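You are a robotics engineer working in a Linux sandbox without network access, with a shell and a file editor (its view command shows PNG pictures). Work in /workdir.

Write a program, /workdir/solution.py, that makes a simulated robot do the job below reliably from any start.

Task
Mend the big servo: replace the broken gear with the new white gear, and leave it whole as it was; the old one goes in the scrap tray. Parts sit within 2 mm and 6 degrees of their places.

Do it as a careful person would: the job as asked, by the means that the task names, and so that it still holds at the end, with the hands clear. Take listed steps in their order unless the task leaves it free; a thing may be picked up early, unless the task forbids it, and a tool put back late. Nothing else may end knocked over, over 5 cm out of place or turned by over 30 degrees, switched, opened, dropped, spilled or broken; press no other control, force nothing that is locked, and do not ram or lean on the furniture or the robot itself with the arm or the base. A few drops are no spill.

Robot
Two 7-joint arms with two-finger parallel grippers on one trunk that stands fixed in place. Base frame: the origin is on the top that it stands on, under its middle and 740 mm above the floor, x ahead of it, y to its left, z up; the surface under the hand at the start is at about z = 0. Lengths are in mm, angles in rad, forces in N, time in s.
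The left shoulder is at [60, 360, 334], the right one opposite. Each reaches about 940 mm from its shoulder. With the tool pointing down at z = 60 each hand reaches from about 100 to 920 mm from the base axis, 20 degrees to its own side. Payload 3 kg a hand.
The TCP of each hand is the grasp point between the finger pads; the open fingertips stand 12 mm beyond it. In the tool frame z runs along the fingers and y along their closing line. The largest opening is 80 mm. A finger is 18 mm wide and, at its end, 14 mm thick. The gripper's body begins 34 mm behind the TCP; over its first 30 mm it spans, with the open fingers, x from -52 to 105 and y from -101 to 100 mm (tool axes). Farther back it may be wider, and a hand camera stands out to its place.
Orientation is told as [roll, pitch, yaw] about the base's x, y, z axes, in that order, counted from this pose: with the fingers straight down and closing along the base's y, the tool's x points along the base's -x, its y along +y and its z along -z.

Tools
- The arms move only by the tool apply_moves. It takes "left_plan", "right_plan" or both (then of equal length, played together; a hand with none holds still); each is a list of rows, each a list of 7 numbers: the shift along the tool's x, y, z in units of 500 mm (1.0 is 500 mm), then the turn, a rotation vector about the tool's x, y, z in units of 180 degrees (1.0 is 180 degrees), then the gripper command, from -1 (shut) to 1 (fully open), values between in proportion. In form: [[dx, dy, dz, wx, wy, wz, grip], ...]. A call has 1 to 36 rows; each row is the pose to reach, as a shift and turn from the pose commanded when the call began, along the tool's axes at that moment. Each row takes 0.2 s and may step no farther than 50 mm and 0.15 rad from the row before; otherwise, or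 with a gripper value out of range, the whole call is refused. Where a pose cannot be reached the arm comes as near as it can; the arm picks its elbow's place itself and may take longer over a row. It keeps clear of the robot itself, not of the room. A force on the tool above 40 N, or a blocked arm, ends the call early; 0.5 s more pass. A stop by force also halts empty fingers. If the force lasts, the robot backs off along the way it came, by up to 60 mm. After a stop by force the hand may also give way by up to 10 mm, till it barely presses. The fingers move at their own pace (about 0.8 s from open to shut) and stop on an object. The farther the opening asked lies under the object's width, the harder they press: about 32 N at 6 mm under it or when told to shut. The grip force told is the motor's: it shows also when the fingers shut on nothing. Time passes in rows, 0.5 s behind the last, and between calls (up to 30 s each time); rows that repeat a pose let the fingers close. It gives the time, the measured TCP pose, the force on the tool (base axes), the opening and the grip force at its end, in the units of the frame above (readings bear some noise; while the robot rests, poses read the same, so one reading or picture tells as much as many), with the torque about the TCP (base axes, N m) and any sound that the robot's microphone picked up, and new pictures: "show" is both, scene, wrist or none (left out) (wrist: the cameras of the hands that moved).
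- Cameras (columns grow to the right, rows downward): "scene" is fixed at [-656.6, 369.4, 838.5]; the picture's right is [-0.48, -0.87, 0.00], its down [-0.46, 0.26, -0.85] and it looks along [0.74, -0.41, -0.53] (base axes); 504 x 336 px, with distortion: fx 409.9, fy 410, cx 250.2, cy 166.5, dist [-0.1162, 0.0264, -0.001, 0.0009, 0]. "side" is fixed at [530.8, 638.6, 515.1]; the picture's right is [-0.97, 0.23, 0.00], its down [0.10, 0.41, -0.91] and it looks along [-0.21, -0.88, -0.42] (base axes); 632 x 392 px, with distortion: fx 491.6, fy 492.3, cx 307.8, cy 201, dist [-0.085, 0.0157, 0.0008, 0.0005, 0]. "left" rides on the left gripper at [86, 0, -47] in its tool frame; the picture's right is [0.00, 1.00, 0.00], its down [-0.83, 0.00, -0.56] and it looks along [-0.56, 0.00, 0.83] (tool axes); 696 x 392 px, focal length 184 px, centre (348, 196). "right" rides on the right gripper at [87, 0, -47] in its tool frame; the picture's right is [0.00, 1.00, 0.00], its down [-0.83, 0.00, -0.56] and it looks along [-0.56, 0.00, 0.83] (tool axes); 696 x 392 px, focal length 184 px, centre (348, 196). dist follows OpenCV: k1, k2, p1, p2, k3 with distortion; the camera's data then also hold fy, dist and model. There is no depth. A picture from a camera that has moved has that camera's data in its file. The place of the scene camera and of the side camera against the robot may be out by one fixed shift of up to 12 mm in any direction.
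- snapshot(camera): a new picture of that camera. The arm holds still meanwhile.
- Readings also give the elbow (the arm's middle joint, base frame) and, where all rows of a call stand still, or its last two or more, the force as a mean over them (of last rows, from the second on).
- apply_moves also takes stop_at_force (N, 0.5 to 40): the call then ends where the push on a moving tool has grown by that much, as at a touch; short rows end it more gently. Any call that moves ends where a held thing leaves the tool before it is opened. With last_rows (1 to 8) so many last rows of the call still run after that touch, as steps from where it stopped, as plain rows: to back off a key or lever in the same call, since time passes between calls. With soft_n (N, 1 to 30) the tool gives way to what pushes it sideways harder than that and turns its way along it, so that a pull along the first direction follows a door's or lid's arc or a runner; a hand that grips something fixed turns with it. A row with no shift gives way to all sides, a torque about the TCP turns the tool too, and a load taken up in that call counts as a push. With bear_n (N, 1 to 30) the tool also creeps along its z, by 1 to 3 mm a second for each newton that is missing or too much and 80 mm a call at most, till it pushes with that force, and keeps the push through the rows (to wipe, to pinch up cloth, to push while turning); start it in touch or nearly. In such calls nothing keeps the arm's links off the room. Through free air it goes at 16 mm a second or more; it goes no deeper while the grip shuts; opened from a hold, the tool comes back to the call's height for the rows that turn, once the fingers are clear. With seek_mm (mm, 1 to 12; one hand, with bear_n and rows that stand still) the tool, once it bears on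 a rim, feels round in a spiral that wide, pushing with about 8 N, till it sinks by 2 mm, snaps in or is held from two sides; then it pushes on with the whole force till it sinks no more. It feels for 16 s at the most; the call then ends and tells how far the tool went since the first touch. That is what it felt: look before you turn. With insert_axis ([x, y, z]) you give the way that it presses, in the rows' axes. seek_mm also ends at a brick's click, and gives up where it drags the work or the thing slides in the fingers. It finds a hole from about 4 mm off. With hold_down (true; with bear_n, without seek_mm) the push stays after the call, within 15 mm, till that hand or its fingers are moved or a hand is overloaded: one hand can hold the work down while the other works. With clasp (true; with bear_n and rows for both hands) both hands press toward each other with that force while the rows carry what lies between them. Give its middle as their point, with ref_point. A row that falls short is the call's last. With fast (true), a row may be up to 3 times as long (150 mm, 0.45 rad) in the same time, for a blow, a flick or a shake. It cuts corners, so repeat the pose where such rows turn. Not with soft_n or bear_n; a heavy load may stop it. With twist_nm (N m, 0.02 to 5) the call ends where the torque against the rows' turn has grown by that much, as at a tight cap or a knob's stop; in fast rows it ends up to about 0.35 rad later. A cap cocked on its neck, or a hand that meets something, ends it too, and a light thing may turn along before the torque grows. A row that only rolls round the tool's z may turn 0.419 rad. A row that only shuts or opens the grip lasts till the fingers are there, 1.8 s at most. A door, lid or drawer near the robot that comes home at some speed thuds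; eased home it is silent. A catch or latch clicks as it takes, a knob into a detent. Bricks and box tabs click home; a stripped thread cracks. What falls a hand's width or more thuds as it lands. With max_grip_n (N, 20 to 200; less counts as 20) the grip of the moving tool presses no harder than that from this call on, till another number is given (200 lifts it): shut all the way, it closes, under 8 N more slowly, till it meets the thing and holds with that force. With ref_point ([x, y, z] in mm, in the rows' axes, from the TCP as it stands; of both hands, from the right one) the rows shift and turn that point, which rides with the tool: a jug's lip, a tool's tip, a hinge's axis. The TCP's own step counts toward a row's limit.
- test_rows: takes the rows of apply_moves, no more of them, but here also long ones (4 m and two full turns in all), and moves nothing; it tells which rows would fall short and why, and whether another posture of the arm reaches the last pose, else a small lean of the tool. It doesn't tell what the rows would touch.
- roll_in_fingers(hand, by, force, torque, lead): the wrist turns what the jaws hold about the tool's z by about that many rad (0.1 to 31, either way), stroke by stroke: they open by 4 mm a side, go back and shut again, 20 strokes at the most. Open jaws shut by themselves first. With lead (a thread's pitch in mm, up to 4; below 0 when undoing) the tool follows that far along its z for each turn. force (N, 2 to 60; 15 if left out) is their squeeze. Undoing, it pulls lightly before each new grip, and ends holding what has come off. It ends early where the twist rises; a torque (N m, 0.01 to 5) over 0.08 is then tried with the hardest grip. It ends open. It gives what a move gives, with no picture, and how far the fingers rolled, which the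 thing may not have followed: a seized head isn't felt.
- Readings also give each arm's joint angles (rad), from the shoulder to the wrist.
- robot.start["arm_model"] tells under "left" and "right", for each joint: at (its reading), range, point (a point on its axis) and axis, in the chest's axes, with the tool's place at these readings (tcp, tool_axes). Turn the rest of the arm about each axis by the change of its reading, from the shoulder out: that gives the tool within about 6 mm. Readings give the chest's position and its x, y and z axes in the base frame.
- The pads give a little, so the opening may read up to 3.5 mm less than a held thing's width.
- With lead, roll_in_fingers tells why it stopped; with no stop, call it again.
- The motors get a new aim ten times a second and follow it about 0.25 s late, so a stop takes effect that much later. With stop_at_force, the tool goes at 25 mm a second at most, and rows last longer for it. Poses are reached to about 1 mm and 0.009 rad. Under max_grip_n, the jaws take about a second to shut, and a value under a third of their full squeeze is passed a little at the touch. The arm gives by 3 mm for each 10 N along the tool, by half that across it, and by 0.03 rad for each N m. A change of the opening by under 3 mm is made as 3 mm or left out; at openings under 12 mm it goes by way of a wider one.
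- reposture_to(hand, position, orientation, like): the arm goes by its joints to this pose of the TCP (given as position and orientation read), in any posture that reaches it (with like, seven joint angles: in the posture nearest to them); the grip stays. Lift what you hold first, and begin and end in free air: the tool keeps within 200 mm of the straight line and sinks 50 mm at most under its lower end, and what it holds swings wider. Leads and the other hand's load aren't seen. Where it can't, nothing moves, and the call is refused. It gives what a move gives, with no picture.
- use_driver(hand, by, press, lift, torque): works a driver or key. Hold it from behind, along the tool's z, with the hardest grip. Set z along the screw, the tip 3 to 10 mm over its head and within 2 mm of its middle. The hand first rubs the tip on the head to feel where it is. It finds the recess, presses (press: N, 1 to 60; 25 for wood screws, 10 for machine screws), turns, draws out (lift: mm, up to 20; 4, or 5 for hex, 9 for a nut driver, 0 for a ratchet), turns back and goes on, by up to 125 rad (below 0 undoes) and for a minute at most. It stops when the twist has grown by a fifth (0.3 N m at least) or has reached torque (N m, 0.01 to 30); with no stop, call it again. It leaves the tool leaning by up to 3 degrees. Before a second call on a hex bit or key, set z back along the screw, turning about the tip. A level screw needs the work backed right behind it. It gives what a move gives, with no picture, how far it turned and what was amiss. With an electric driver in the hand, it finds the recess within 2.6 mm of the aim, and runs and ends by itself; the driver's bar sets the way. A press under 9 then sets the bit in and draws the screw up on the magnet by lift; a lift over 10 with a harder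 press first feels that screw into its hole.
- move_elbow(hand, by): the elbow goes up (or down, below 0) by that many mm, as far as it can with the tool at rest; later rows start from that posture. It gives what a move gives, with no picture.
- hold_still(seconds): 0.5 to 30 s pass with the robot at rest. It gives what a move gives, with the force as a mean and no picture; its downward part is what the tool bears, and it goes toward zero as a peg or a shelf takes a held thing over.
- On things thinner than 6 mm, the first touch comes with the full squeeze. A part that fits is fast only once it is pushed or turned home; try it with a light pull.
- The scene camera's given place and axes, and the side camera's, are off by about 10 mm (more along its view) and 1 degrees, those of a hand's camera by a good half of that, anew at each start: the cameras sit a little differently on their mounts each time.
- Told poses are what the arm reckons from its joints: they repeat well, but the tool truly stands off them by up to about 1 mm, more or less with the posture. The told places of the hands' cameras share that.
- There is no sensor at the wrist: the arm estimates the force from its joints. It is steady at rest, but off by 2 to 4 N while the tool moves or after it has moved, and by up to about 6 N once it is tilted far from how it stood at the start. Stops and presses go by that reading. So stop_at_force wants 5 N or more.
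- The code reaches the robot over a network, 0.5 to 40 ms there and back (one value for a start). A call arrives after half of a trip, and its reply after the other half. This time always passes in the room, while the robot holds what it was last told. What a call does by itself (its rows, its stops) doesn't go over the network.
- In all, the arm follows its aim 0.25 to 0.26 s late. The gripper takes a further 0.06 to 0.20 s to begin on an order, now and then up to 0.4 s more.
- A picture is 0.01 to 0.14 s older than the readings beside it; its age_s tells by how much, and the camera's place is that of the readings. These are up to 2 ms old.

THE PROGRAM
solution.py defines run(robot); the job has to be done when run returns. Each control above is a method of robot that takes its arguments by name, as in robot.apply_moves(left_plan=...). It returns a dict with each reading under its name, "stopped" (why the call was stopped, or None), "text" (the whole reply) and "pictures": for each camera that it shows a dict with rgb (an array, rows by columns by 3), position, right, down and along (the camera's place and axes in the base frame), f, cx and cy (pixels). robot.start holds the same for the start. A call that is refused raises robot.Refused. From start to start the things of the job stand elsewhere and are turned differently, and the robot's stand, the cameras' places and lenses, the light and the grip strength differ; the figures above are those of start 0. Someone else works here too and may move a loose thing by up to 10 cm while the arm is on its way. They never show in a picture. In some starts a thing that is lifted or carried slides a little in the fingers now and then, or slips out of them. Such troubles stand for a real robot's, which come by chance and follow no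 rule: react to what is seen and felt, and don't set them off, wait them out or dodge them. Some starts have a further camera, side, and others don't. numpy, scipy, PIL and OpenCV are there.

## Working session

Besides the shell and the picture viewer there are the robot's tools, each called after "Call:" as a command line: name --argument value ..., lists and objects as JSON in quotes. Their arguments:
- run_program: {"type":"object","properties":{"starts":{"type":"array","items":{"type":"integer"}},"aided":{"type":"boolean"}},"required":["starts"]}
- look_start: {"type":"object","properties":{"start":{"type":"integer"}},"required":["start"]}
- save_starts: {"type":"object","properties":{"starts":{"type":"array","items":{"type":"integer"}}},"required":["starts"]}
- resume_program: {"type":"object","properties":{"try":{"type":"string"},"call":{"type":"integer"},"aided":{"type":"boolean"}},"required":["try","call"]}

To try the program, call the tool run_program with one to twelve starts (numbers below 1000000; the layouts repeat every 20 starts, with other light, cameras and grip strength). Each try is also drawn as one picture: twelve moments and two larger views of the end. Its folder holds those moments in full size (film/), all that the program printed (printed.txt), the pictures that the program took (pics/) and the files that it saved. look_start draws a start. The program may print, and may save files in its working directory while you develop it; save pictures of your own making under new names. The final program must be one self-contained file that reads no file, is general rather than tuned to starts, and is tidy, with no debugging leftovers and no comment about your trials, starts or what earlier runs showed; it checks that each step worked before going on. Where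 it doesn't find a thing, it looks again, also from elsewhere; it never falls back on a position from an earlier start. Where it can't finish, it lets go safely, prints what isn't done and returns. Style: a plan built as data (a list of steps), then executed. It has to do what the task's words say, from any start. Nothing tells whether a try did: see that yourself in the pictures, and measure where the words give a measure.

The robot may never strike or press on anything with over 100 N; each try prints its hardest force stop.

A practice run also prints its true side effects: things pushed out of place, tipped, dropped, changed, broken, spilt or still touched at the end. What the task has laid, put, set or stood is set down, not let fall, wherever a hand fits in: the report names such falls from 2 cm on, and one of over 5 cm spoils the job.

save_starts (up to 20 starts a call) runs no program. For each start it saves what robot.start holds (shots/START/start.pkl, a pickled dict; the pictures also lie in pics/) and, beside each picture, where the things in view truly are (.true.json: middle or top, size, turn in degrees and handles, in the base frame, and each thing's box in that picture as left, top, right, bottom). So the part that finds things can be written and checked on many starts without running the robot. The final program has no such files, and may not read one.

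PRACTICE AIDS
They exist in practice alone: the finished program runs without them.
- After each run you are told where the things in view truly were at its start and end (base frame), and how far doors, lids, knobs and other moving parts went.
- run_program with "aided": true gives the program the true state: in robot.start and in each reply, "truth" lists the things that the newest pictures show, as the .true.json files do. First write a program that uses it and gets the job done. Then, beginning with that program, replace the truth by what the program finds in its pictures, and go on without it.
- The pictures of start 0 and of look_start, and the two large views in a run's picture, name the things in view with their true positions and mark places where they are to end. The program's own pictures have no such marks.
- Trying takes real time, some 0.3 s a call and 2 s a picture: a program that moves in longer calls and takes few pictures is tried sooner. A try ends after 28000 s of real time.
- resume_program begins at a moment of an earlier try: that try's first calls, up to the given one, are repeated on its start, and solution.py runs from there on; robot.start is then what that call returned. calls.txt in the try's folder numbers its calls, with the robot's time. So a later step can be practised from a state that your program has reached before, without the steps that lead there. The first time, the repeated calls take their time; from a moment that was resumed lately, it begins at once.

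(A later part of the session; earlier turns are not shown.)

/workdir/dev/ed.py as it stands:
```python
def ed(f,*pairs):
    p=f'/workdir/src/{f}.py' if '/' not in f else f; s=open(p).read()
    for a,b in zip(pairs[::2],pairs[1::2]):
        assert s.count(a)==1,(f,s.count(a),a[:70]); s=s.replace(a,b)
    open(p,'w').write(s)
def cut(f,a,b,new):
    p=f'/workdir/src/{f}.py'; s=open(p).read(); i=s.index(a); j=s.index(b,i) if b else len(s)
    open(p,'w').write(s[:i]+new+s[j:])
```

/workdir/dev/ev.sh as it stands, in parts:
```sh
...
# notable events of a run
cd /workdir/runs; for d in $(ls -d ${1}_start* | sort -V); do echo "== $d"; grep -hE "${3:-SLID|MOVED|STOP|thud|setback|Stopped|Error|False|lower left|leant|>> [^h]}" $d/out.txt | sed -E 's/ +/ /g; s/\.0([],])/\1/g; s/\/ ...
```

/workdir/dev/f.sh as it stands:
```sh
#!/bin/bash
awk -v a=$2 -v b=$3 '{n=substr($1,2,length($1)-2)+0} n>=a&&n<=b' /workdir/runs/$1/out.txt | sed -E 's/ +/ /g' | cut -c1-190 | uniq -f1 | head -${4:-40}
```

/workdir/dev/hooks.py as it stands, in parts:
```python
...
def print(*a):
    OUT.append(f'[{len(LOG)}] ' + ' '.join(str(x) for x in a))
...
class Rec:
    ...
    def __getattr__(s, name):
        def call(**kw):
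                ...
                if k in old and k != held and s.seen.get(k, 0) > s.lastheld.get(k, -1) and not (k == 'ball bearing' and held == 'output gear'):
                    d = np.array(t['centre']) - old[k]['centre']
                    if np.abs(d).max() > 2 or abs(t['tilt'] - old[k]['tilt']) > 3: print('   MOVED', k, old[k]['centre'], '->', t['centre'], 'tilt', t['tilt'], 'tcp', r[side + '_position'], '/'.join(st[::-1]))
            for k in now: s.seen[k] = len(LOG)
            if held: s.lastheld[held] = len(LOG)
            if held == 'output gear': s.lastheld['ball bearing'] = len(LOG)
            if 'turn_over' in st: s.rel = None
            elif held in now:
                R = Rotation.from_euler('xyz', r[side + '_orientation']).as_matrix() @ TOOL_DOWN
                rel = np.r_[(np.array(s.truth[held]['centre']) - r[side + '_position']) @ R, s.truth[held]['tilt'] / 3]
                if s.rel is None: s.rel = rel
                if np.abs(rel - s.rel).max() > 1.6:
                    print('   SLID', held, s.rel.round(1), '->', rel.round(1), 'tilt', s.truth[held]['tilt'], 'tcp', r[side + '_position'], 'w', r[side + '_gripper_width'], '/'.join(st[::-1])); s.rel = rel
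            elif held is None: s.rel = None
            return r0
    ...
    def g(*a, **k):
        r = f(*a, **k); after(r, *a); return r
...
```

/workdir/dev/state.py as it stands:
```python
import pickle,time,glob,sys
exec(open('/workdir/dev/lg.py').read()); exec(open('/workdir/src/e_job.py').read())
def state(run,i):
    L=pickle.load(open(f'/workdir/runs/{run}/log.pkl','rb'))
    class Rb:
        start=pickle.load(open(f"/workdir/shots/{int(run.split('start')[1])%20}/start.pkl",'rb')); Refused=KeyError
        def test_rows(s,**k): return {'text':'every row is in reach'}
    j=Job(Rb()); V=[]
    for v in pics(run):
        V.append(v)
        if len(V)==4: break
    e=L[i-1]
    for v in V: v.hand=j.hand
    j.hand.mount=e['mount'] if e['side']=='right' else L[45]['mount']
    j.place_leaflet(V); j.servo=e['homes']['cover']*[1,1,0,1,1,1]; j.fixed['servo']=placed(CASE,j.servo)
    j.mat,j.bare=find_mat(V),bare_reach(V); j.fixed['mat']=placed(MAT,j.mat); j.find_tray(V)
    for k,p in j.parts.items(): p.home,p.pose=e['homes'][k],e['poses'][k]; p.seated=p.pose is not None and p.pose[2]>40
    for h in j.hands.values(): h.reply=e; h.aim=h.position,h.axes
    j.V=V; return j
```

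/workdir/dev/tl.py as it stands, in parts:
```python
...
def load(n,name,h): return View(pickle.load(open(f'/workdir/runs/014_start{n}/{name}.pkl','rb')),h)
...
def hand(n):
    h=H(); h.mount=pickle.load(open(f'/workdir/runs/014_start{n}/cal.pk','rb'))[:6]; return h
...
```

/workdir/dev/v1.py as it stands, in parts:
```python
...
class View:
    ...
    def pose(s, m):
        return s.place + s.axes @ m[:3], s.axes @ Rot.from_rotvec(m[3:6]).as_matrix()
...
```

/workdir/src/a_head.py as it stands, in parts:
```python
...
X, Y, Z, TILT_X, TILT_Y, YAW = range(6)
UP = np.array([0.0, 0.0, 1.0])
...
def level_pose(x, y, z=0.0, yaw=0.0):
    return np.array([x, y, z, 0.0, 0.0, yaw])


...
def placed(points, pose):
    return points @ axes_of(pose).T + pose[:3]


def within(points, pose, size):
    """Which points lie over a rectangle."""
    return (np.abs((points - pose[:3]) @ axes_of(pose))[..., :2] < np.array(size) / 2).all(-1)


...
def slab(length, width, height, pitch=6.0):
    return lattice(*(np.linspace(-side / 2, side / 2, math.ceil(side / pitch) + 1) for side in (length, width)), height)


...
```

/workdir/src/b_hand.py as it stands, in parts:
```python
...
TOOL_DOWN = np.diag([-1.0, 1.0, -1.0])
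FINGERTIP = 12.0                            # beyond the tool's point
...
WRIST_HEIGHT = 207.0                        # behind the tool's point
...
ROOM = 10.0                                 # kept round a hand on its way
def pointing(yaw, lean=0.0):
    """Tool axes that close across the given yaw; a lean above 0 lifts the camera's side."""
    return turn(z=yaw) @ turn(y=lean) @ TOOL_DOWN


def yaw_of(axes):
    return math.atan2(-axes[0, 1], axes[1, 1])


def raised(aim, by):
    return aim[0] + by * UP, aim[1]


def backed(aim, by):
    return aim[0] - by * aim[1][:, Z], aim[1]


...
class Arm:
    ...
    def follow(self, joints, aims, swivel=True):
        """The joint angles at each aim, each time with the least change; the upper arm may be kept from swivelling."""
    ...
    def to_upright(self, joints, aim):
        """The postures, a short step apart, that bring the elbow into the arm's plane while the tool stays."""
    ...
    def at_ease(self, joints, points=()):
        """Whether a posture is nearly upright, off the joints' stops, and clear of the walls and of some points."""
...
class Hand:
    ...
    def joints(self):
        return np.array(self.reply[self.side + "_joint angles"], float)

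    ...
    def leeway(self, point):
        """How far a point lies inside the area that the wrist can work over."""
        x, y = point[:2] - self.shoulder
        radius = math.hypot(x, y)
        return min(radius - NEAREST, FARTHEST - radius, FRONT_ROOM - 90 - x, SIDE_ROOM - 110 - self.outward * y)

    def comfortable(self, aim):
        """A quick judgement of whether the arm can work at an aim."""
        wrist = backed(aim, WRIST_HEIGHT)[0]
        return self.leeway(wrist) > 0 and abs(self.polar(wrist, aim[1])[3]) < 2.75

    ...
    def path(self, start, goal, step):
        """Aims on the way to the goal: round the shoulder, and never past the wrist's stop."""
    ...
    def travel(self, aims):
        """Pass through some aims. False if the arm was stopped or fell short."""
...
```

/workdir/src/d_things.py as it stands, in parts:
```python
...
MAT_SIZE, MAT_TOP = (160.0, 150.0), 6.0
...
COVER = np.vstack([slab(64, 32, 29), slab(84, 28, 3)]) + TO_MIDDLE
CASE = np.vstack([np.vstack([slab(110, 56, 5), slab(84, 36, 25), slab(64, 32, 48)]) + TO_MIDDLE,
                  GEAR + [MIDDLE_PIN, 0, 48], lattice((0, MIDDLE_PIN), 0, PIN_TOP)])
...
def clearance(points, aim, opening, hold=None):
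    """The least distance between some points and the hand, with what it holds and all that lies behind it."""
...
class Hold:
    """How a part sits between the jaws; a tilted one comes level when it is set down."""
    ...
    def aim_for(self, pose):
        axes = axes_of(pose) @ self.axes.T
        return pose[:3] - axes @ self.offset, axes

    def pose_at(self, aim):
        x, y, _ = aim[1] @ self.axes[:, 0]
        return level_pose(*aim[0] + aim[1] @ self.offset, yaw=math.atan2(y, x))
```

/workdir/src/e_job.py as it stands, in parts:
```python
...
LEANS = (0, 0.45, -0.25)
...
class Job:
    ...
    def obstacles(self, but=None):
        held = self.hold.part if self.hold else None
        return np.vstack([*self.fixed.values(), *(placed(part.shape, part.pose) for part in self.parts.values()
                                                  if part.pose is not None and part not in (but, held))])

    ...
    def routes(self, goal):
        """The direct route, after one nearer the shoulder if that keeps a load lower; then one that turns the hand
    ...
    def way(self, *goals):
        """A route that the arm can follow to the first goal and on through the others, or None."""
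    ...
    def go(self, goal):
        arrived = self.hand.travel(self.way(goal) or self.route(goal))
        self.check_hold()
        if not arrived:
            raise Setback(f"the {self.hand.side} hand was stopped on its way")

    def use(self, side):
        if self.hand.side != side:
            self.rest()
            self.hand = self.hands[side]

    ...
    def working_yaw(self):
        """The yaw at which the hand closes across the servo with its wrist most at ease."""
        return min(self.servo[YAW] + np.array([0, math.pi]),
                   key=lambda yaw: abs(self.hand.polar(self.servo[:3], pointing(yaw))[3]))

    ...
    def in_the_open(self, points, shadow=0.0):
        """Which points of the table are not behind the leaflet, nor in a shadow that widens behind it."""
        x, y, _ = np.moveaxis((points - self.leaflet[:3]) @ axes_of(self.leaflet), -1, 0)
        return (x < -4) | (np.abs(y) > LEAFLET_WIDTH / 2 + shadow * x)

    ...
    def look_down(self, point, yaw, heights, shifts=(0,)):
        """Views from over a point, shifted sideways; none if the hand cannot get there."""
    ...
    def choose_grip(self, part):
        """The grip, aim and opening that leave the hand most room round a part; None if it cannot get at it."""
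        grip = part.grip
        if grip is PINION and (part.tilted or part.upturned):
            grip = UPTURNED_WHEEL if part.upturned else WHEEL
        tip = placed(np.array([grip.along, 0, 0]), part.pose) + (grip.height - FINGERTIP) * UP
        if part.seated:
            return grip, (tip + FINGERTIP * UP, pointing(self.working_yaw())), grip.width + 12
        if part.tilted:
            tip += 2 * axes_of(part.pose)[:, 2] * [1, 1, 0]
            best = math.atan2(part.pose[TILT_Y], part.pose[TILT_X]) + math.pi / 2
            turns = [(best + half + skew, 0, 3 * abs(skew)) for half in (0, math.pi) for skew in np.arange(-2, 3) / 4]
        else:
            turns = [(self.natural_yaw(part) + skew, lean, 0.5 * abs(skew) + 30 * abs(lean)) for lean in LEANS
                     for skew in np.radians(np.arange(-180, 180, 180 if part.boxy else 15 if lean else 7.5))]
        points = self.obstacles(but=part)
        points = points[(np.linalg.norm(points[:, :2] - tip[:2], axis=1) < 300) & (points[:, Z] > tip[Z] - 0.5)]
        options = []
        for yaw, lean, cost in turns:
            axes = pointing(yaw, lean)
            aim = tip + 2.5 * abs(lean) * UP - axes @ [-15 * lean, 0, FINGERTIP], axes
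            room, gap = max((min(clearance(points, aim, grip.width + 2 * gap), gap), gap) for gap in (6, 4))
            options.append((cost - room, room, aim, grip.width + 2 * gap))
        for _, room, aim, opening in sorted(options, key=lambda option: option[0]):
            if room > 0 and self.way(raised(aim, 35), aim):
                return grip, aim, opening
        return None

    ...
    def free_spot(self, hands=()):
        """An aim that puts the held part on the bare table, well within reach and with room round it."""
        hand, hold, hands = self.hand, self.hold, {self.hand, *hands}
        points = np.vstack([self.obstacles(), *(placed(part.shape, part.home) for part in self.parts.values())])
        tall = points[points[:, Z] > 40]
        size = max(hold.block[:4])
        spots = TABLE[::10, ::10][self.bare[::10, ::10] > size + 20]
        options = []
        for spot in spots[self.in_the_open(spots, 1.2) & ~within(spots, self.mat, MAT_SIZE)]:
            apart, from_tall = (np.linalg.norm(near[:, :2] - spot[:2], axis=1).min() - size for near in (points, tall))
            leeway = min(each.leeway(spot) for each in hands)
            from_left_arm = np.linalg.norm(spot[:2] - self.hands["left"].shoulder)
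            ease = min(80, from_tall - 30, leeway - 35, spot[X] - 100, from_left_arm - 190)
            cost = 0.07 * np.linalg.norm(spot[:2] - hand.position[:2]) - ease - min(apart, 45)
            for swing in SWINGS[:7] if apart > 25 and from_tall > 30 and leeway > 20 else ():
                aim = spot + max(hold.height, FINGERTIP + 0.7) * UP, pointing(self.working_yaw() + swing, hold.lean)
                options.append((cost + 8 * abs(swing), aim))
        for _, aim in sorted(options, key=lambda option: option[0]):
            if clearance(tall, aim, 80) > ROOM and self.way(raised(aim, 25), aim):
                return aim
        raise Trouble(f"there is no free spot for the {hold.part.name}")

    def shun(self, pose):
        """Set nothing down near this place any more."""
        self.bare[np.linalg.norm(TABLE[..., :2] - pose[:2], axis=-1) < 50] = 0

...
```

View /workdir/v/a.png

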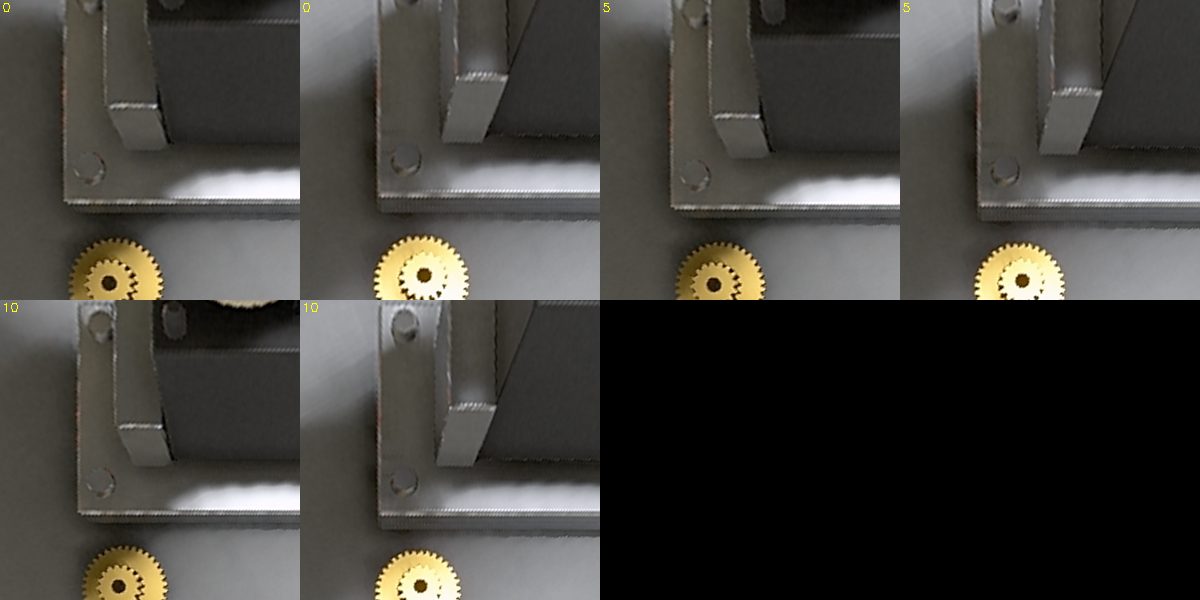

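```bash
cd /workdir; python3 - <<'EOF'
exec(open('dev/ed.py').read())
ed('d_things','slab(110, 56, 5), slab(84, 36, 25)','slab(122, 64, 10), slab(88, 36, 28)')
ed('e_job','''        points = self.obstacles(but=part)
        points = points[(np.linalg''','''        tip[Z] = max(tip[Z], 2)
        points = self.obstacles(but=part)
        points = points[(np.linalg''')
EOF
grep -nE "cover" runs/031_start110/out.txt | head; dev/f.sh 031_start110 219 240
cat > dev/q17.py <<'EOF'
exec(open('dev/state.py').read())
for i in (693,728):
    j=state('031_start110',i); h=j.hand; p=j.parts['cover']
    print({k:q.pose[:2].round() for k,q in j.parts.items()}, j.tray.round(1), j.leaflet.round(2))
    pts=j.obstacles(but=p)
    for yaw in (p.pose[YAW],p.pose[YAW]+math.pi):
      for lean in LEANS:
        axes=pointing(yaw,lean); tip=placed(np.array([17,0,0]),p.pose)+12*UP; aim=tip + 2.5 * abs(lean) * UP - axes @ [-15 * lean, 0, FINGERTIP], axes
        print(round(yaw,2),lean,round(clearance(pts,aim,43),1),h.comfortable(aim),round(h.leeway(backed(aim,WRIST_HEIGHT)[0])),bool(j.way(raised(aim,35),aim)))
EOF
python3 dev/q17.py
```

```text
31:[219] take_off cover
33:[237]   took cover right w 31.6 [17.1 -0.  23.9]
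82:[689] put_on cover
83:[693]   inspect cover True (200.0 -117.2 1.2 | 0 0 90.2) true (200 -117 0 | 0 -90)
84:[710]   took cover right w 31.6 [ 3.2  0.  31.4]
86:[728]   inspect cover True (328.0 -194.5 0.7 | 0 0 118.3) true (328 -195 0 | 0 -62)
87:[750]   took cover right w 31.3 [-10.1  -0.   28.2]
88:[750] Stopped: there is no free spot for the cover. Not done: put the cover back; put the disc back; see that the broken gear is still in the tray; clear the hands
[219] inspect disc True (381.1 220.4 0.5 | 0 0 -75.2) true (380 221 0 | 180 -167)
[219] seen disc True True
[219] take_off cover
[237] >> heard: pop
[237] took cover right w 31.6 [17.1 -0. 23.9]
{'disc': array([381., 220.]), 'cover': array([ 200., -117.]), 'output gear': array([203.,  33.]), 'brass gear': array([203.,  52.]), 'broken gear': array([319., -40.]), 'white gear': array([203.,  33.])} [310.  -43.2   0.    0.    0.    2. ] [ 4.1211e+02 -6.7710e+01  0.0000e+00  0.0000e+00  0.0000e+00 -1.0000e-01]
1.58 0 35.0 True 25 False
1.58 0.45 14.8 True 106 True
1.58 -0.25 37.1 False -18 False
4.72 0 15.4 False 25 False
4.72 0.45 37.6 False -49 False
4.72 -0.25 1.9 False 70 False
{'disc': array([381., 220.]), 'cover': array([ 328., -194.]), 'output gear': array([203.,  33.]), 'brass gear': array([203.,  52.]), 'broken gear': array([319., -40.]), 'white gear': array([203.,  33.])} [310.  -43.2   0.    0.    0.    2. ] [ 4.1211e+02 -6.7710e+01  0.0000e+00  0.0000e+00  0.0000e+00 -1.0000e-01]
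2.07 0 -1.8 True 46 True
2.07 0.45 16.1 True 68 True
2.07 -0.25 -2.2 True 45 True
5.21 0 -1.8 True 46 True
5.21 0.45 -9.8 True 49 True
5.21 -0.25 10.3 True 56 True
```

```bash
cd /workdir; cat > dev/q17.py <<'EOF'
exec(open('dev/state.py').read())
j=state('031_start110',693); h=j.hand; p=j.parts['cover']
axes=pointing(p.pose[YAW]); aim=placed(np.array([17,0,0]),p.pose)+24*UP, axes
print(h.position,h.joints,h.arm.limits.T)
for R in j.routes(raised(aim,35)):
    aims=R+h.path(raised(aim,35),aim,25.)
    aims = aims[::-1][::2][::-1]
    for a,q in zip([h.aim,*aims],h.arm.follow(h.arm.to_upright(h.joints,h.aim)[-1],[h.aim,*aims],swivel=False)):
        print(a[0].round(),round(yaw_of(a[1]),2),q.round(2),h.arm.at_ease(q,j.fixed['leaflet']))
    print()
L=pickle.load(open('runs/031_start110/log.pkl','rb'))
for i in range(243,250): print(L[i]['right_position'],L[i]['right_joint angles'],L[i]['stack'][1])
EOF
python3 dev/q17.py
```

```text
[214.2 -47.8  76.5] [ 1.477  0.072 -0.332  2.873  0.129  0.204 -0.058] [[-2.86234 -1.72788 -2.86234  0.10472 -2.86234 -0.57596 -3.64774]
 [ 2.86234  1.72788  2.86234  3.03687  2.86234  3.12414  2.07694]]
[214. -48.  76.] 1.08 [1.11 0.07 0.   2.88 0.02 0.2  0.02] True
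[211. -61.  59.] 1.2 [ 1.11  0.12  0.    2.9   0.02  0.12 -0.11] True
[204. -87.  59.] 1.45 [ 1.09  0.08  0.    2.98 -0.    0.08 -0.36] True
[ 200. -100.   59.] 1.58 [ 1.07  0.06  0.    3.02 -0.01  0.06 -0.49] False
[ 200. -100.   24.] 1.58 [ 1.07  0.25  0.    2.98 -0.01 -0.08 -0.5 ] True

[214. -48.  76.] 1.08 [1.11 0.07 0.   2.88 0.02 0.2  0.02] True
[219. -26.  99.] 1.08 [1.13 0.02 0.   2.82 0.01 0.3  0.04] True
[227.  18. 107.] 1.08 [1.16 0.08 0.   2.69 0.01 0.37 0.07] True
[233.  63.  91.] 1.08 [1.18 0.22 0.   2.54 0.01 0.38 0.09] True
[233.  63.  91.] 1.33 [ 1.18  0.22  0.    2.54  0.    0.38 -0.15] True
[233.  63. 107.] 1.58 [ 1.18  0.18  0.    2.54 -0.    0.42 -0.39] True
[227.  15. 107.] 1.58 [ 1.15  0.08  0.    2.69 -0.    0.37 -0.42] True
[218. -32.  67.] 1.58 [ 1.12  0.13  0.    2.82 -0.    0.19 -0.45] True
[207. -78.  59.] 1.58 [ 1.1   0.09  0.    2.95 -0.    0.1  -0.48] True
[ 200. -100.   59.] 1.58 [ 1.08  0.06  0.    3.02 -0.    0.06 -0.5 ] False
[ 200. -100.   24.] 1.58 [ 1.08  0.25  0.    2.98 -0.   -0.08 -0.5 ] True

[200.1, -100.2, 23.8] [1.1, 0.253, -0.122, 2.969, -0.36, -0.086, -0.236] set_down
[200.1, -100.3, 23.7] [1.101, 0.253, -0.122, 2.969, -0.36, -0.086, -0.236] set_down
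[200.0, -99.8, 58.5] [0.799, 0.07, 0.202, 3.014, -0.248, 0.058, -0.328] set_down
[202.9, 33.3, 121.7] [0.845, 0.054, 0.368, 2.672, -0.051, 0.419, -0.316] fetch
[203.0, 33.3, 121.6] [0.845, 0.054, 0.368, 2.672, -0.051, 0.419, -0.316] fetch
[203.3, 33.2, 100.8] [0.85, 0.124, 0.347, 2.667, -0.124, 0.36, -0.265] fetch
[203.4, 33.1, 98.9] [0.852, 0.131, 0.344, 2.665, -0.131, 0.354, -0.251] fetch
```

```bash
cd /workdir; python3 - <<'EOF'
exec(open('dev/ed.py').read())
ed('e_job','''            if clearance(tall, aim, 80) > ROOM and self.way(raised(aim, 25), aim):
''','''            upright = aim[0], pointing(yaw_of(aim[1]))
            if all(clearance(tall, each, 80) > ROOM and self.way(raised(each, 40), each) for each in (aim, upright)):
''')
EOF
nproc; grep -h "MOVED" runs/02[1-7]_*/out.txt | sed -E 's/ +/ /g; s/\.0([],])/\1/g' | awk '{print}' | cut -c1-150 | python3 -c "
import sys,re,numpy as np
for l in sys.stdin:
    m=re.search(r'MOVED (.*?) \[(.*?)\] -> \[(.*?)\] tilt (\d+) tcp \[(.*?)\] (\S+)',l)
    if not m: continue
    a,b,t=[np.array(eval(m.group(i))) for i in (2,3,5)]
    d=np.linalg.norm((a-b)[:2])
    if d>15: print(m.group(1),a,b,'d %.0f'%d,'tilt',m.group(4),'tcp dist %.0f'%np.linalg.norm(t-a),m.group(6)[:40])
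"
```

```text
2
brass gear [340 120   5] [390 137   5] d 53 tilt 0 tcp dist 157 put_on/fetch/locate/inspect/look_down/go
white gear [ 63 179   5] [-32 202   5] d 98 tilt 0 tcp dist 47 put_on/fetch/take/go/travel/play
white gear [254 210  11] [285 214  11] d 31 tilt 0 tcp dist 69 put_on/fetch/locate/inspect/look_down/go
gear cover [ 433 -322   15] [ 478 -328   15] d 45 tilt 0 tcp dist 89 put_on/fetch/locate/inspect/look_down/go
white gear [265 225  11] [258 195  11] d 31 tilt 0 tcp dist 89 find_new/locate/inspect/look_down/go/tra
servo disc [ 381 -139    5] [407 -60   5] d 83 tilt 0 tcp dist 187 take_off/fetch/take/go/travel/play
servo disc [ 340 -101    5] [ 404 -125    5] d 68 tilt 0 tcp dist 199 take_off/fetch/take/go/travel/play
brass gear [ 360 -160    5] [ 418 -157    5] d 58 tilt 0 tcp dist 72 put_on/fetch/take/go/travel/play
gear cover [ 281 -120   15] [299 -23  15] d 99 tilt 0 tcp dist 133 scrap/in_tray/look_down/go/travel/play
```

```bash
cd /workdir; ls -d runs/02[4567]_* | sed 's/.*start//' | awk '{print $1%20}' | sort -n | uniq | tr '\n' ' '; cat > dev/q18.py <<'EOF'
# offline study: parts moved by someone else
exec(open('dev/state.py').read())
import random
def fake(j):
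    def put(h,aims):
        q=h.joints
        for q in h.arm.follow(h.arm.to_upright(q,h.aim)[-1],aims[::2]+aims[-1:],swivel=False): pass
        h.aim=aims[-1]; h.reply={**h.reply,h.side+'_position':h.aim[0],h.side+'_orientation':Rotation.from_matrix(h.aim[1]@TOOL_DOWN).as_euler('xyz'),h.side+'_joint angles':q}
        return True
    for h in j.hands.values():
        h.travel=lambda aims,h=h: put(h,aims); h.look=lambda:1
    j.check_hold=lambda:None
def pick(j,p,c):
    j.go(c[1]); j.hand.opening=0; j.hold=Hold(p,c[0],j.hand); p.seated=False; j.hand.travel(j.hand.path(j.hand.aim,raised(c[1],40),25.))
def drop(j,aim):
    j.go(aim); j.hold.part.pose=j.hold.pose_at(aim)*[1,1,0,1,1,1]; j.hold=None; j.hand.opening=80; j.hand.travel(j.hand.path(j.hand.aim,raised(aim,35),25.))
def snap(j): return {k:(p.pose,p.seated) for k,p in j.parts.items()},{k:(h.aim,h.reply) for k,h in j.hands.items()},j.bare.copy()
def restore(j,s):
    for k,p in j.parts.items(): p.pose,p.seated=s[0][k]
    for k,h in j.hands.items(): h.aim,h.reply=s[1][k]; h.opening=80
    j.bare=s[2].copy(); j.hold=None; j.hand=j.hands['right']
def trial(j,p):
    tag=''
    for _ in range(4):
        j.use('right')
        if not (j.in_the_open(p.pose[:3])): return tag+'hidden'
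        yaw=j.working_yaw()+p.pose[YAW]-p.home[YAW]
        if not j.look_down(p.pose[:3]+p.marks[-1].height*UP,yaw,(95,120,150),(-.22,.22)): return tag+'nolook'
        for side in ('right','left'):
            j.use(side); c=j.choose_grip(p)
            if c: break
        else: return tag+'nogrip'
        pick(j,p,c)
        if side=='right' and not j.hold.makeshift:
            aim=j.hold.aim_for(p.home)
            if p.boxy and not j.way(raised(aim,30),aim): return tag+'wrongway'
            return tag+'ok'
        tag+=side[0].upper(); j.shun(p.pose)
        try: drop(j,j.free_spot({j.hands['right']}))
        except Trouble: return tag+'nospot'
    return tag+'loop'
runs={}
for d in sorted(glob.glob('runs/02[4567]_start*')): runs[int(d.split('start')[1])%20]=d[5:]
N=int(sys.argv[2]); out=[]
for lay in eval(sys.argv[1]):
    if lay not in runs: continue
    L=pickle.load(open(f'runs/{runs[lay]}/log.pkl','rb')); i=next(i for i,e in enumerate(L) if e['stack'][0]=='take_off')
    j=state(runs[lay],i); fake(j); rnd=random.Random(lay)
    for n in ('disc','cover','output gear','brass gear'):
        p=j.parts[n]; pick(j,p,j.choose_grip(p)); drop(j,j.free_spot())
    j.parts['broken gear'].pose=level_pose(*j.tray[:2],4); j.parts['broken gear'].seated=False
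    print(lay,{k[:3]:tuple(p.pose[:2].round().astype(int).tolist()) for k,p in j.parts.items()},flush=True)
    for n in ('white gear','brass gear','output gear','cover','disc'):
        p=j.parts[n]; j.go((j.servo[:3]+130*UP,pointing(j.working_yaw()))); s=snap(j); k=0; base=trial(j,p); restore(j,s)
        out.append((lay,n,p.pose,base,0))
        for _ in range(200):
            if k>=N: break
            a,d=rnd.uniform(0,6.283),rnd.uniform(30,100); pose=p.pose*[1,1,0,0,0,1]+level_pose(d*math.cos(a),d*math.sin(a),0,rnd.uniform(-.5,.5))
            P=placed(p.shape,pose); O=j.obstacles(but=p)
            onmat=within(P,j.mat,MAT_SIZE)
            if onmat.any() and not onmat.all(): continue
            if onmat.all(): pose[Z]=6
            if np.linalg.norm(P[::3,None,:2]-O[None,:,:2],axis=-1).min()<5 or within(pose[:3],j.tray,(100,80)) or pose[Y]>400 or pose[X]<-40: continue
            p.pose=pose; k+=1; r=trial(j,p); restore(j,s); out.append((lay,n,pose,r,1))
        p.pose,p.seated=p.home,True
    print('   ',[(n[:3],tuple(q[:2].round().astype(int).tolist()),r) for l,n,q,r,_ in out if l==lay and not r.endswith('ok')],flush=True)
    pickle.dump(out,open(f'v/tele{sys.argv[3]}.pkl','wb'))
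EOF
export OMP_NUM_THREADS=1 OPENBLAS_NUM_THREADS=1; (python3 dev/q18.py "range(0,20,2)" 12 a > v/ta.txt 2>&1 &); timeout 570 python3 dev/q18.py "range(1,20,2)" 12 b > v/tb.txt 2>&1; cat v/ta.txt v/tb.txt
```

```text
0 1 2 3 4 5 6 7 8 9 10 11 12 13 14 15 16 17 18 19 0 {'dis': (380, -140), 'cov': (420, -297), 'out': (400, -200), 'bra': (300, 260), 'bro': (108, -111), 'whi': (288, 139)}
    [('cov', (503, -262), 'nogrip'), ('cov', (462, -258), 'nogrip'), ('cov', (510, -319), 'nogrip')]
2 {'dis': (340, -100), 'cov': (388, -235), 'out': (420, -300), 'bra': (280, -100), 'bro': (295, 30), 'whi': (237, 190)}
    [('bra', (186, -111), 'Rnospot'), ('cov', (429, -235), 'nogrip'), ('cov', (311, -216), 'Rnospot'), ('cov', (426, -187), 'nogrip'), ('cov', (325, -239), 'Rnospot')]
4 {'dis': (420, -220), 'cov': (480, -317), 'out': (140, 120), 'bra': (420, -280), 'bro': (312, -121), 'whi': (287, 238)}
    [('cov', (490, -415), 'Rnospot'), ('dis', (334, -263), 'Rnospot')]
6 {'dis': (360, -160), 'cov': (148, 105), 'out': (400, -260), 'bra': (180, -60), 'bro': (273, -92), 'whi': (287, 239)}
1 {'dis': (420, -300), 'cov': (148, 105), 'out': (360, 100), 'bra': (360, -60), 'bro': (256, -77), 'whi': (287, 237)}
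    [('cov', (105, 44), 'nogrip')]
3 {'dis': (360, -80), 'cov': (440, -277), 'out': (380, -160), 'bra': (380, 0), 'bro': (229, -176), 'whi': (288, 239)}
    []
5 {'dis': (320, -120), 'cov': (120, 123), 'out': (360, 40), 'bra': (420, 200), 'bro': (173, -208), 'whi': (288, 189)}
    [('bra', (517, 193), 'nogrip')]
7 {'dis': (140, 140), 'cov': (400, -337), 'out': (360, -180), 'bra': (180, -40), 'bro': (289, -87), 'whi': (287, 240)}
    [('out', (326, -271), 'Rnospot'), ('out', (310, -259), 'Rnospot'), ('cov', (430, -281), 'nogrip'), ('cov', (351, -355), 'Rnospot')]
9 {'dis': (280, -100), 'cov': (380, -377), 'out': (360, 260), 'bra': (280, 320), 'bro': (149, -211), 'whi': (238, 190)}
    [('out', (412, 216), 'nogrip'), ('cov', (316, -312), 'nogrip'), ('cov', (416, -450), 'nogrip'), ('cov', (314, -364), 'LLnospot'), ('cov', (389, -430), 'nogrip'), ('dis', (215, -87), 'Rnospot')]
11 {'dis': (140, 140), 'cov': (440, 223), 'out': (360, 100), 'bra': (200, -60), 'bro': (318, -134), 'whi': (288, 239)}
    [('bra', (122, -83), 'Rnospot'), ('cov', (431, 182), 'nogrip'), ('dis', (192, 63), 'nogrip'), ('dis', (198, 61), 'nogrip')]
13 {'dis': (420, -220), 'cov': (480, -317), 'out': (300, -80), 'bra': (360, -160), 'bro': (189, -119), 'whi': (288, 238)}
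    [('bra', (383, -101), 'nogrip'), ('bra', (397, -109), 'nogrip')]
15 {'dis': (300, -80), 'cov': (148, 105), 'out': (360, 120), 'bra': (200, -60), 'bro': (241, -186), 'whi': (288, 239)}
    [('bra', (141, -87), 'Rnospot'), ('cov', (160, 21), 'nogrip'), ('cov', (95, 26), 'nogrip')]
17 {'dis': (380, 240), 'cov': (263, -120), 'out': (300, 40), 'bra': (340, 80), 'bro': (192, -243), 'whi': (237, 189)}
    [('cov', (300, -152), 'LRnospot'), ('cov', (232, -160), 'Rnospot'), ('cov', (303, -110), 'Rnospot'), ('cov', (223, -139), 'Rnospot')]
19 {'dis': (140, 140), 'cov': (366, -269), 'out': (340, -40), 'bra': (200, -60), 'bro': (292, -140), 'whi': (287, 239)}
    [('cov', (312, -224), 'nogrip'), ('cov', (326, -227), 'nogrip')]
```

```bash
cd /workdir; sleep 200; cat v/ta.txt | tail -12; cat > dev/q19.py <<'EOF'
import pickle,collections
o=pickle.load(open('v/telea.pkl','rb'))+pickle.load(open('v/teleb.pkl','rb'))
print('base',collections.Counter(r for l,n,q,r,t in o if not t))
for n in ('white gear','brass gear','output gear','cover','disc'):
    c=collections.Counter(r for l,m,q,r,t in o if t and m==n); print(n,sum(c.values()),dict(c))
EOF
python3 dev/q19.py
```

```text
    [('bra', (120, -78), 'Rnospot'), ('bra', (94, -97), 'Rnospot'), ('bra', (104, -97), 'Rnospot'), ('cov', (169, 26), 'wrongway')]
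8 {'dis': (360, -80), 'cov': (380, -237), 'out': (380, 0), 'bra': (360, 100), 'bro': (269, -112), 'whi': (289, 240)}
    [('cov', (421, -314), 'nogrip'), ('cov', (406, -197), 'nogrip'), ('cov', (331, -256), 'Rnospot'), ('cov', (416, -198), 'nogrip'), ('cov', (421, -164), 'nogrip')]
10 {'dis': (340, 100), 'cov': (400, 223), 'out': (200, -60), 'bra': (360, 160), 'bro': (309, -42), 'whi': (238, 239)}
    [('out', (111, -102), 'Rnospot'), ('out', (216, -150), 'Rnospot'), ('out', (108, -68), 'Rnospot'), ('out', (148, -102), 'Rnospot'), ('out', (149, -87), 'Rnospot')]
12 {'dis': (440, -240), 'cov': (360, -197), 'out': (480, -300), 'bra': (140, 140), 'bro': (337, -43), 'whi': (288, 239)}
    [('cov', (319, -244), 'Rnospot'), ('cov', (331, -264), 'Rnospot')]
14 {'dis': (440, -280), 'cov': (148, 105), 'out': (340, -40), 'bra': (380, -240), 'bro': (256, -113), 'whi': (288, 239)}
    [('bra', (403, -189), 'nogrip'), ('dis', (451, -194), 'nogrip')]
16 {'dis': (420, -300), 'cov': (148, 105), 'out': (180, -40), 'bra': (360, -260), 'bro': (274, -107), 'whi': (287, 240)}
    [('bra', (366, -216), 'nogrip'), ('out', (204, 27), 'Rnospot'), ('cov', (184, 20), 'nogrip'), ('dis', (444, -248), 'nogrip'), ('dis', (376, -228), 'nogrip')]
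18 {'dis': (260, -80), 'cov': (400, -337), 'out': (320, 120), 'bra': (300, 40), 'bro': (109, -119), 'whi': (237, 238)}
base Counter({'ok': 95})
white gear 228 {'ok': 228}
brass gear 228 {'ok': 186, 'Rok': 28, 'Rnospot': 6, 'nogrip': 5, 'nolook': 3}
output gear 228 {'ok': 197, 'Rok': 21, 'Rnospot': 8, 'Lok': 1, 'nogrip': 1}
cover 228 {'ok': 153, 'nogrip': 20, 'Rok': 35, 'Rnospot': 10, 'wrongway': 1, 'Lok': 7, 'LLnospot': 1, 'LRnospot': 1}
disc 228 {'ok': 197, 'Rnolook': 1, 'Rok': 20, 'Rnospot': 2, 'nogrip': 5, 'Lok': 3}
```

```bash
cd /workdir; python3 - <<'EOF'
s=open('dev/q18.py').read()
i=s.index('N=int(sys.argv[2])')
open('dev/sim.py','w').write(s[:i]+'''
def setup(lay,upto=None):
    import os
    L=pickle.load(open(f'runs/{runs[lay]}/log.pkl','rb')); i=next(i for i,e in enumerate(L) if e['stack'][0]=='take_off')
    j=state(runs[lay],i); fake(j)
    for n in ('disc','cover','output gear','brass gear'):
        p=j.parts[n]; pick(j,p,j.choose_grip(p)); drop(j,j.free_spot())
    j.parts['broken gear'].pose=level_pose(*j.tray[:2],4); j.parts['broken gear'].seated=False
    for n in ('white gear','brass gear','output gear','cover','disc') if upto else ():
        if n==upto: break
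        p=j.parts[n]; p.pose,p.seated=p.home,True
    j.go((j.servo[:3]+130*UP,pointing(j.working_yaw())))
    return j
''')
EOF
cat > dev/q17.py <<'EOF'
exec(open('dev/sim.py').read())
import collections
o=pickle.load(open('v/telea.pkl','rb'))+pickle.load(open('v/teleb.pkl','rb'))
for l,n,q,r,t in [x for x in o if x[3]=='Rnospot'][::4]:
    j=setup(l,n); p=j.parts[n]; p.pose=q
    C=collections.Counter(); w=j.way
    def way(*g):
        a=w(*g)
        if sys._getframe(2).f_code.co_name=='free_spot' or sys._getframe(1).f_code.co_name=='free_spot':
            C[round(math.asin(g[0][1][Z,X]),2),j.hand.comfortable(g[1]),bool(a)]+=1
        return a
    j.way=way
    print(l,n,q[:2].round(),trial(j,p),'lean %.2f'%j.hold.lean,np.round(j.hold.block),dict(C),j.hand.joints.round(2))
EOF
python3 dev/q17.py
```

```text
2 brass gear [ 186. -111.] Rnospot lean -0.25 [-18.  18. -13.  13.  24.] {(-0.25, np.True_, True): 39, (0.0, np.True_, False): 32, (-0.25, np.True_, False): 171, (-0.25, False, False): 61} [ 0.68  0.33  0.    2.66 -2.24 -0.31  0.48]
4 disc [ 334. -263.] Rnospot lean -0.25 [-20.  20. -17.  17.  21.] {(-0.25, np.True_, True): 149, (0.0, np.True_, False): 141, (-0.25, np.True_, False): 333, (-0.25, False, False): 47} [-0.02  0.38  0.    2.56 -2.41 -0.36  0.58]
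8 cover [ 331. -256.] Rnospot lean -0.25 [-47.  47. -16.  16.  26.] {(-0.25, np.True_, True): 27, (0.0, np.True_, False): 23, (-0.25, np.True_, False): 117, (-0.25, False, False): 30} [ 0.09  0.35 -0.02  2.55 -2.46 -0.4   0.62]
10 output gear [ 148. -102.] Rnospot lean -0.25 [-20.  20. -13.  13.  31.] {(-0.25, np.True_, True): 25, (0.0, np.True_, False): 22, (-0.25, False, False): 53, (-0.25, np.True_, False): 68} [ 0.9   0.34  0.    2.57 -2.54 -0.4   0.54]
16 output gear [204.  27.] Rnospot lean -0.25 [-20.  20. -13.  13.  31.] {(-0.25, np.True_, True): 7, (0.0, np.True_, False): 4, (-0.25, np.True_, False): 90, (-0.25, False, False): 33} [ 1.41  0.5   0.04  2.2   2.51 -0.45 -1.27]
7 cover [ 351. -355.] Rnospot lean -0.25 [-47.  47. -16.  16.  26.] {(-0.25, np.True_, False): 116, (-0.25, np.True_, True): 55, (0.0, np.True_, False): 48, (-0.25, False, False): 48} [-0.26  0.35 -0.01  2.55 -2.46 -0.39  0.62]
17 cover [ 232. -160.] Rnospot lean -0.25 [-47.  47. -16.  16.  34.] {(-0.25, False, False): 3, (-0.25, np.True_, True): 1, (0.0, np.True_, False): 1} [ 0.83  0.02  0.    2.93  0.25  0.43 -2.95]
```

```bash
cd /workdir; cat > dev/q17.py <<'EOF'
import pickle,glob,numpy as np
for d in sorted(glob.glob('runs/02[4-8]_start*')+glob.glob('runs/031_*')):
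    L=pickle.load(open(d+'/log.pkl','rb'))
    R=[(abs(e[e['side']+'_joint angles'][4]),i,e) for i,e in enumerate(L) if 'turn_over' not in e['stack']]
    q,i,e=max(R,key=lambda r:r[0]); s=e['side']
    if q>1.0: print(d[5:],i,sum(r[0]>1 for r in R),s,e[s+'_joint angles'],e[s+'_position'],np.round(e[s+'_orientation'],1),'/'.join(e['stack'][:4]))
L=pickle.load(open('runs/031_start102/log.pkl','rb'))
print(max(abs(e[e['side']+'_joint angles'][4]) for e in L))
EOF
python3 dev/q17.py
```

```text
024_start10 594 244 right [1.204, 0.372, -0.271, 2.436, -2.56, -0.319, 1.782] [210.3, -53.5, 59.8] [-0.  -0.1  1.8] put_on/fetch/locate/inspect
024_start16 113 5 right [0.904, 0.286, 0.145, 2.834, -1.098, 0.052, -0.428] [140.3, -60.3, 25.0] [0.  0.  2.6] take_off/set_down/let_go/set_jaws
024_start9 129 11 right [0.436, 1.74, 1.522, 1.393, -1.726, 1.497, 0.265] [260.9, 319.7, 27.1] [0.  0.  1.6] take_off/set_down/lower/rise
025_start114 178 7 right [0.442, 0.312, 0.188, 2.81, -1.141, 0.065, -1.829] [256.0, -114.2, 21.5] [ 0.  -0.  -2.7] scrap/set_down/let_go/set_jaws
026_start107 278 6 right [1.103, 0.37, -0.328, 2.723, 1.049, 0.138, -0.831] [360.1, -180.7, 18.1] [0.  0.  0.6] put_on/fetch/take/lower
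026_start118 431 3 right [0.915, 0.269, 0.183, 2.471, -1.534, 0.279, -1.112] [246.0, 82.6, 94.5] [ 0.   0.5 -2.6] put_on/fetch/locate/look_down
026_start129 245 16 right [1.101, 0.33, -0.126, 2.803, 1.189, 0.045, 0.138] [296.9, -159.3, 16.4] [-0.   0.  -0.3] put_on/fetch/take/lower
027_start136 260 4 right [-0.178, 0.03, 0.003, 2.896, -1.306, 0.459, -0.494] [352.8, -424.5, 69.8] [0.  0.4 1.6] take_off/fetch/locate/look_down
028_start209 175 8 right [0.99, -0.021, 0.374, 2.962, 1.042, 0.525, 0.391] [93.4, -97.5, 69.8] [ 0.   0.4 -0. ] take_off/fetch/locate/look_down
028_start212 454 1 right [1.482, 0.236, -0.375, 2.868, 1.033, 0.101, -0.757] [264.9, -127.8, 38.9] [ 0.  -0.   0.8] put_on/go/travel/play
028_start213 564 2 right [0.742, 0.187, -0.131, 2.658, -1.918, 0.232, -0.667] [356.7, -115.5, 69.9] [ 0.   0.4 -3.1] put_on/fetch/locate/look_down
028_start218 87 8 right [0.319, -0.007, -0.091, 2.95, 1.382, 0.445, 0.457] [329.7, -287.3, 69.6] [ 0.   0.4 -1.6] take_off/fetch/locate/look_down
031_start102 685 2 right [0.492, 0.316, -0.038, 2.833, -1.014, -0.016, -2.468] [299.6, -160.3, 17.3] [-0.   0.  -2.3] put_on/fetch/take/set_jaws
031_start107 793 5 right [0.873, 0.358, 0.152, 2.758, -1.026, 0.056, -1.152] [161.9, -38.7, 13.8] [-0.  -0.  -3.1] put_on/fetch/take/lower
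031_start110 796 66 right [1.037, 0.236, -0.305, 2.386, 2.864, -0.572, -1.196] [344.6, -188.0, 138.7] [ 0.  -0.2 -1. ] _run_module_as_main/_run_code/run/run
2.155
```

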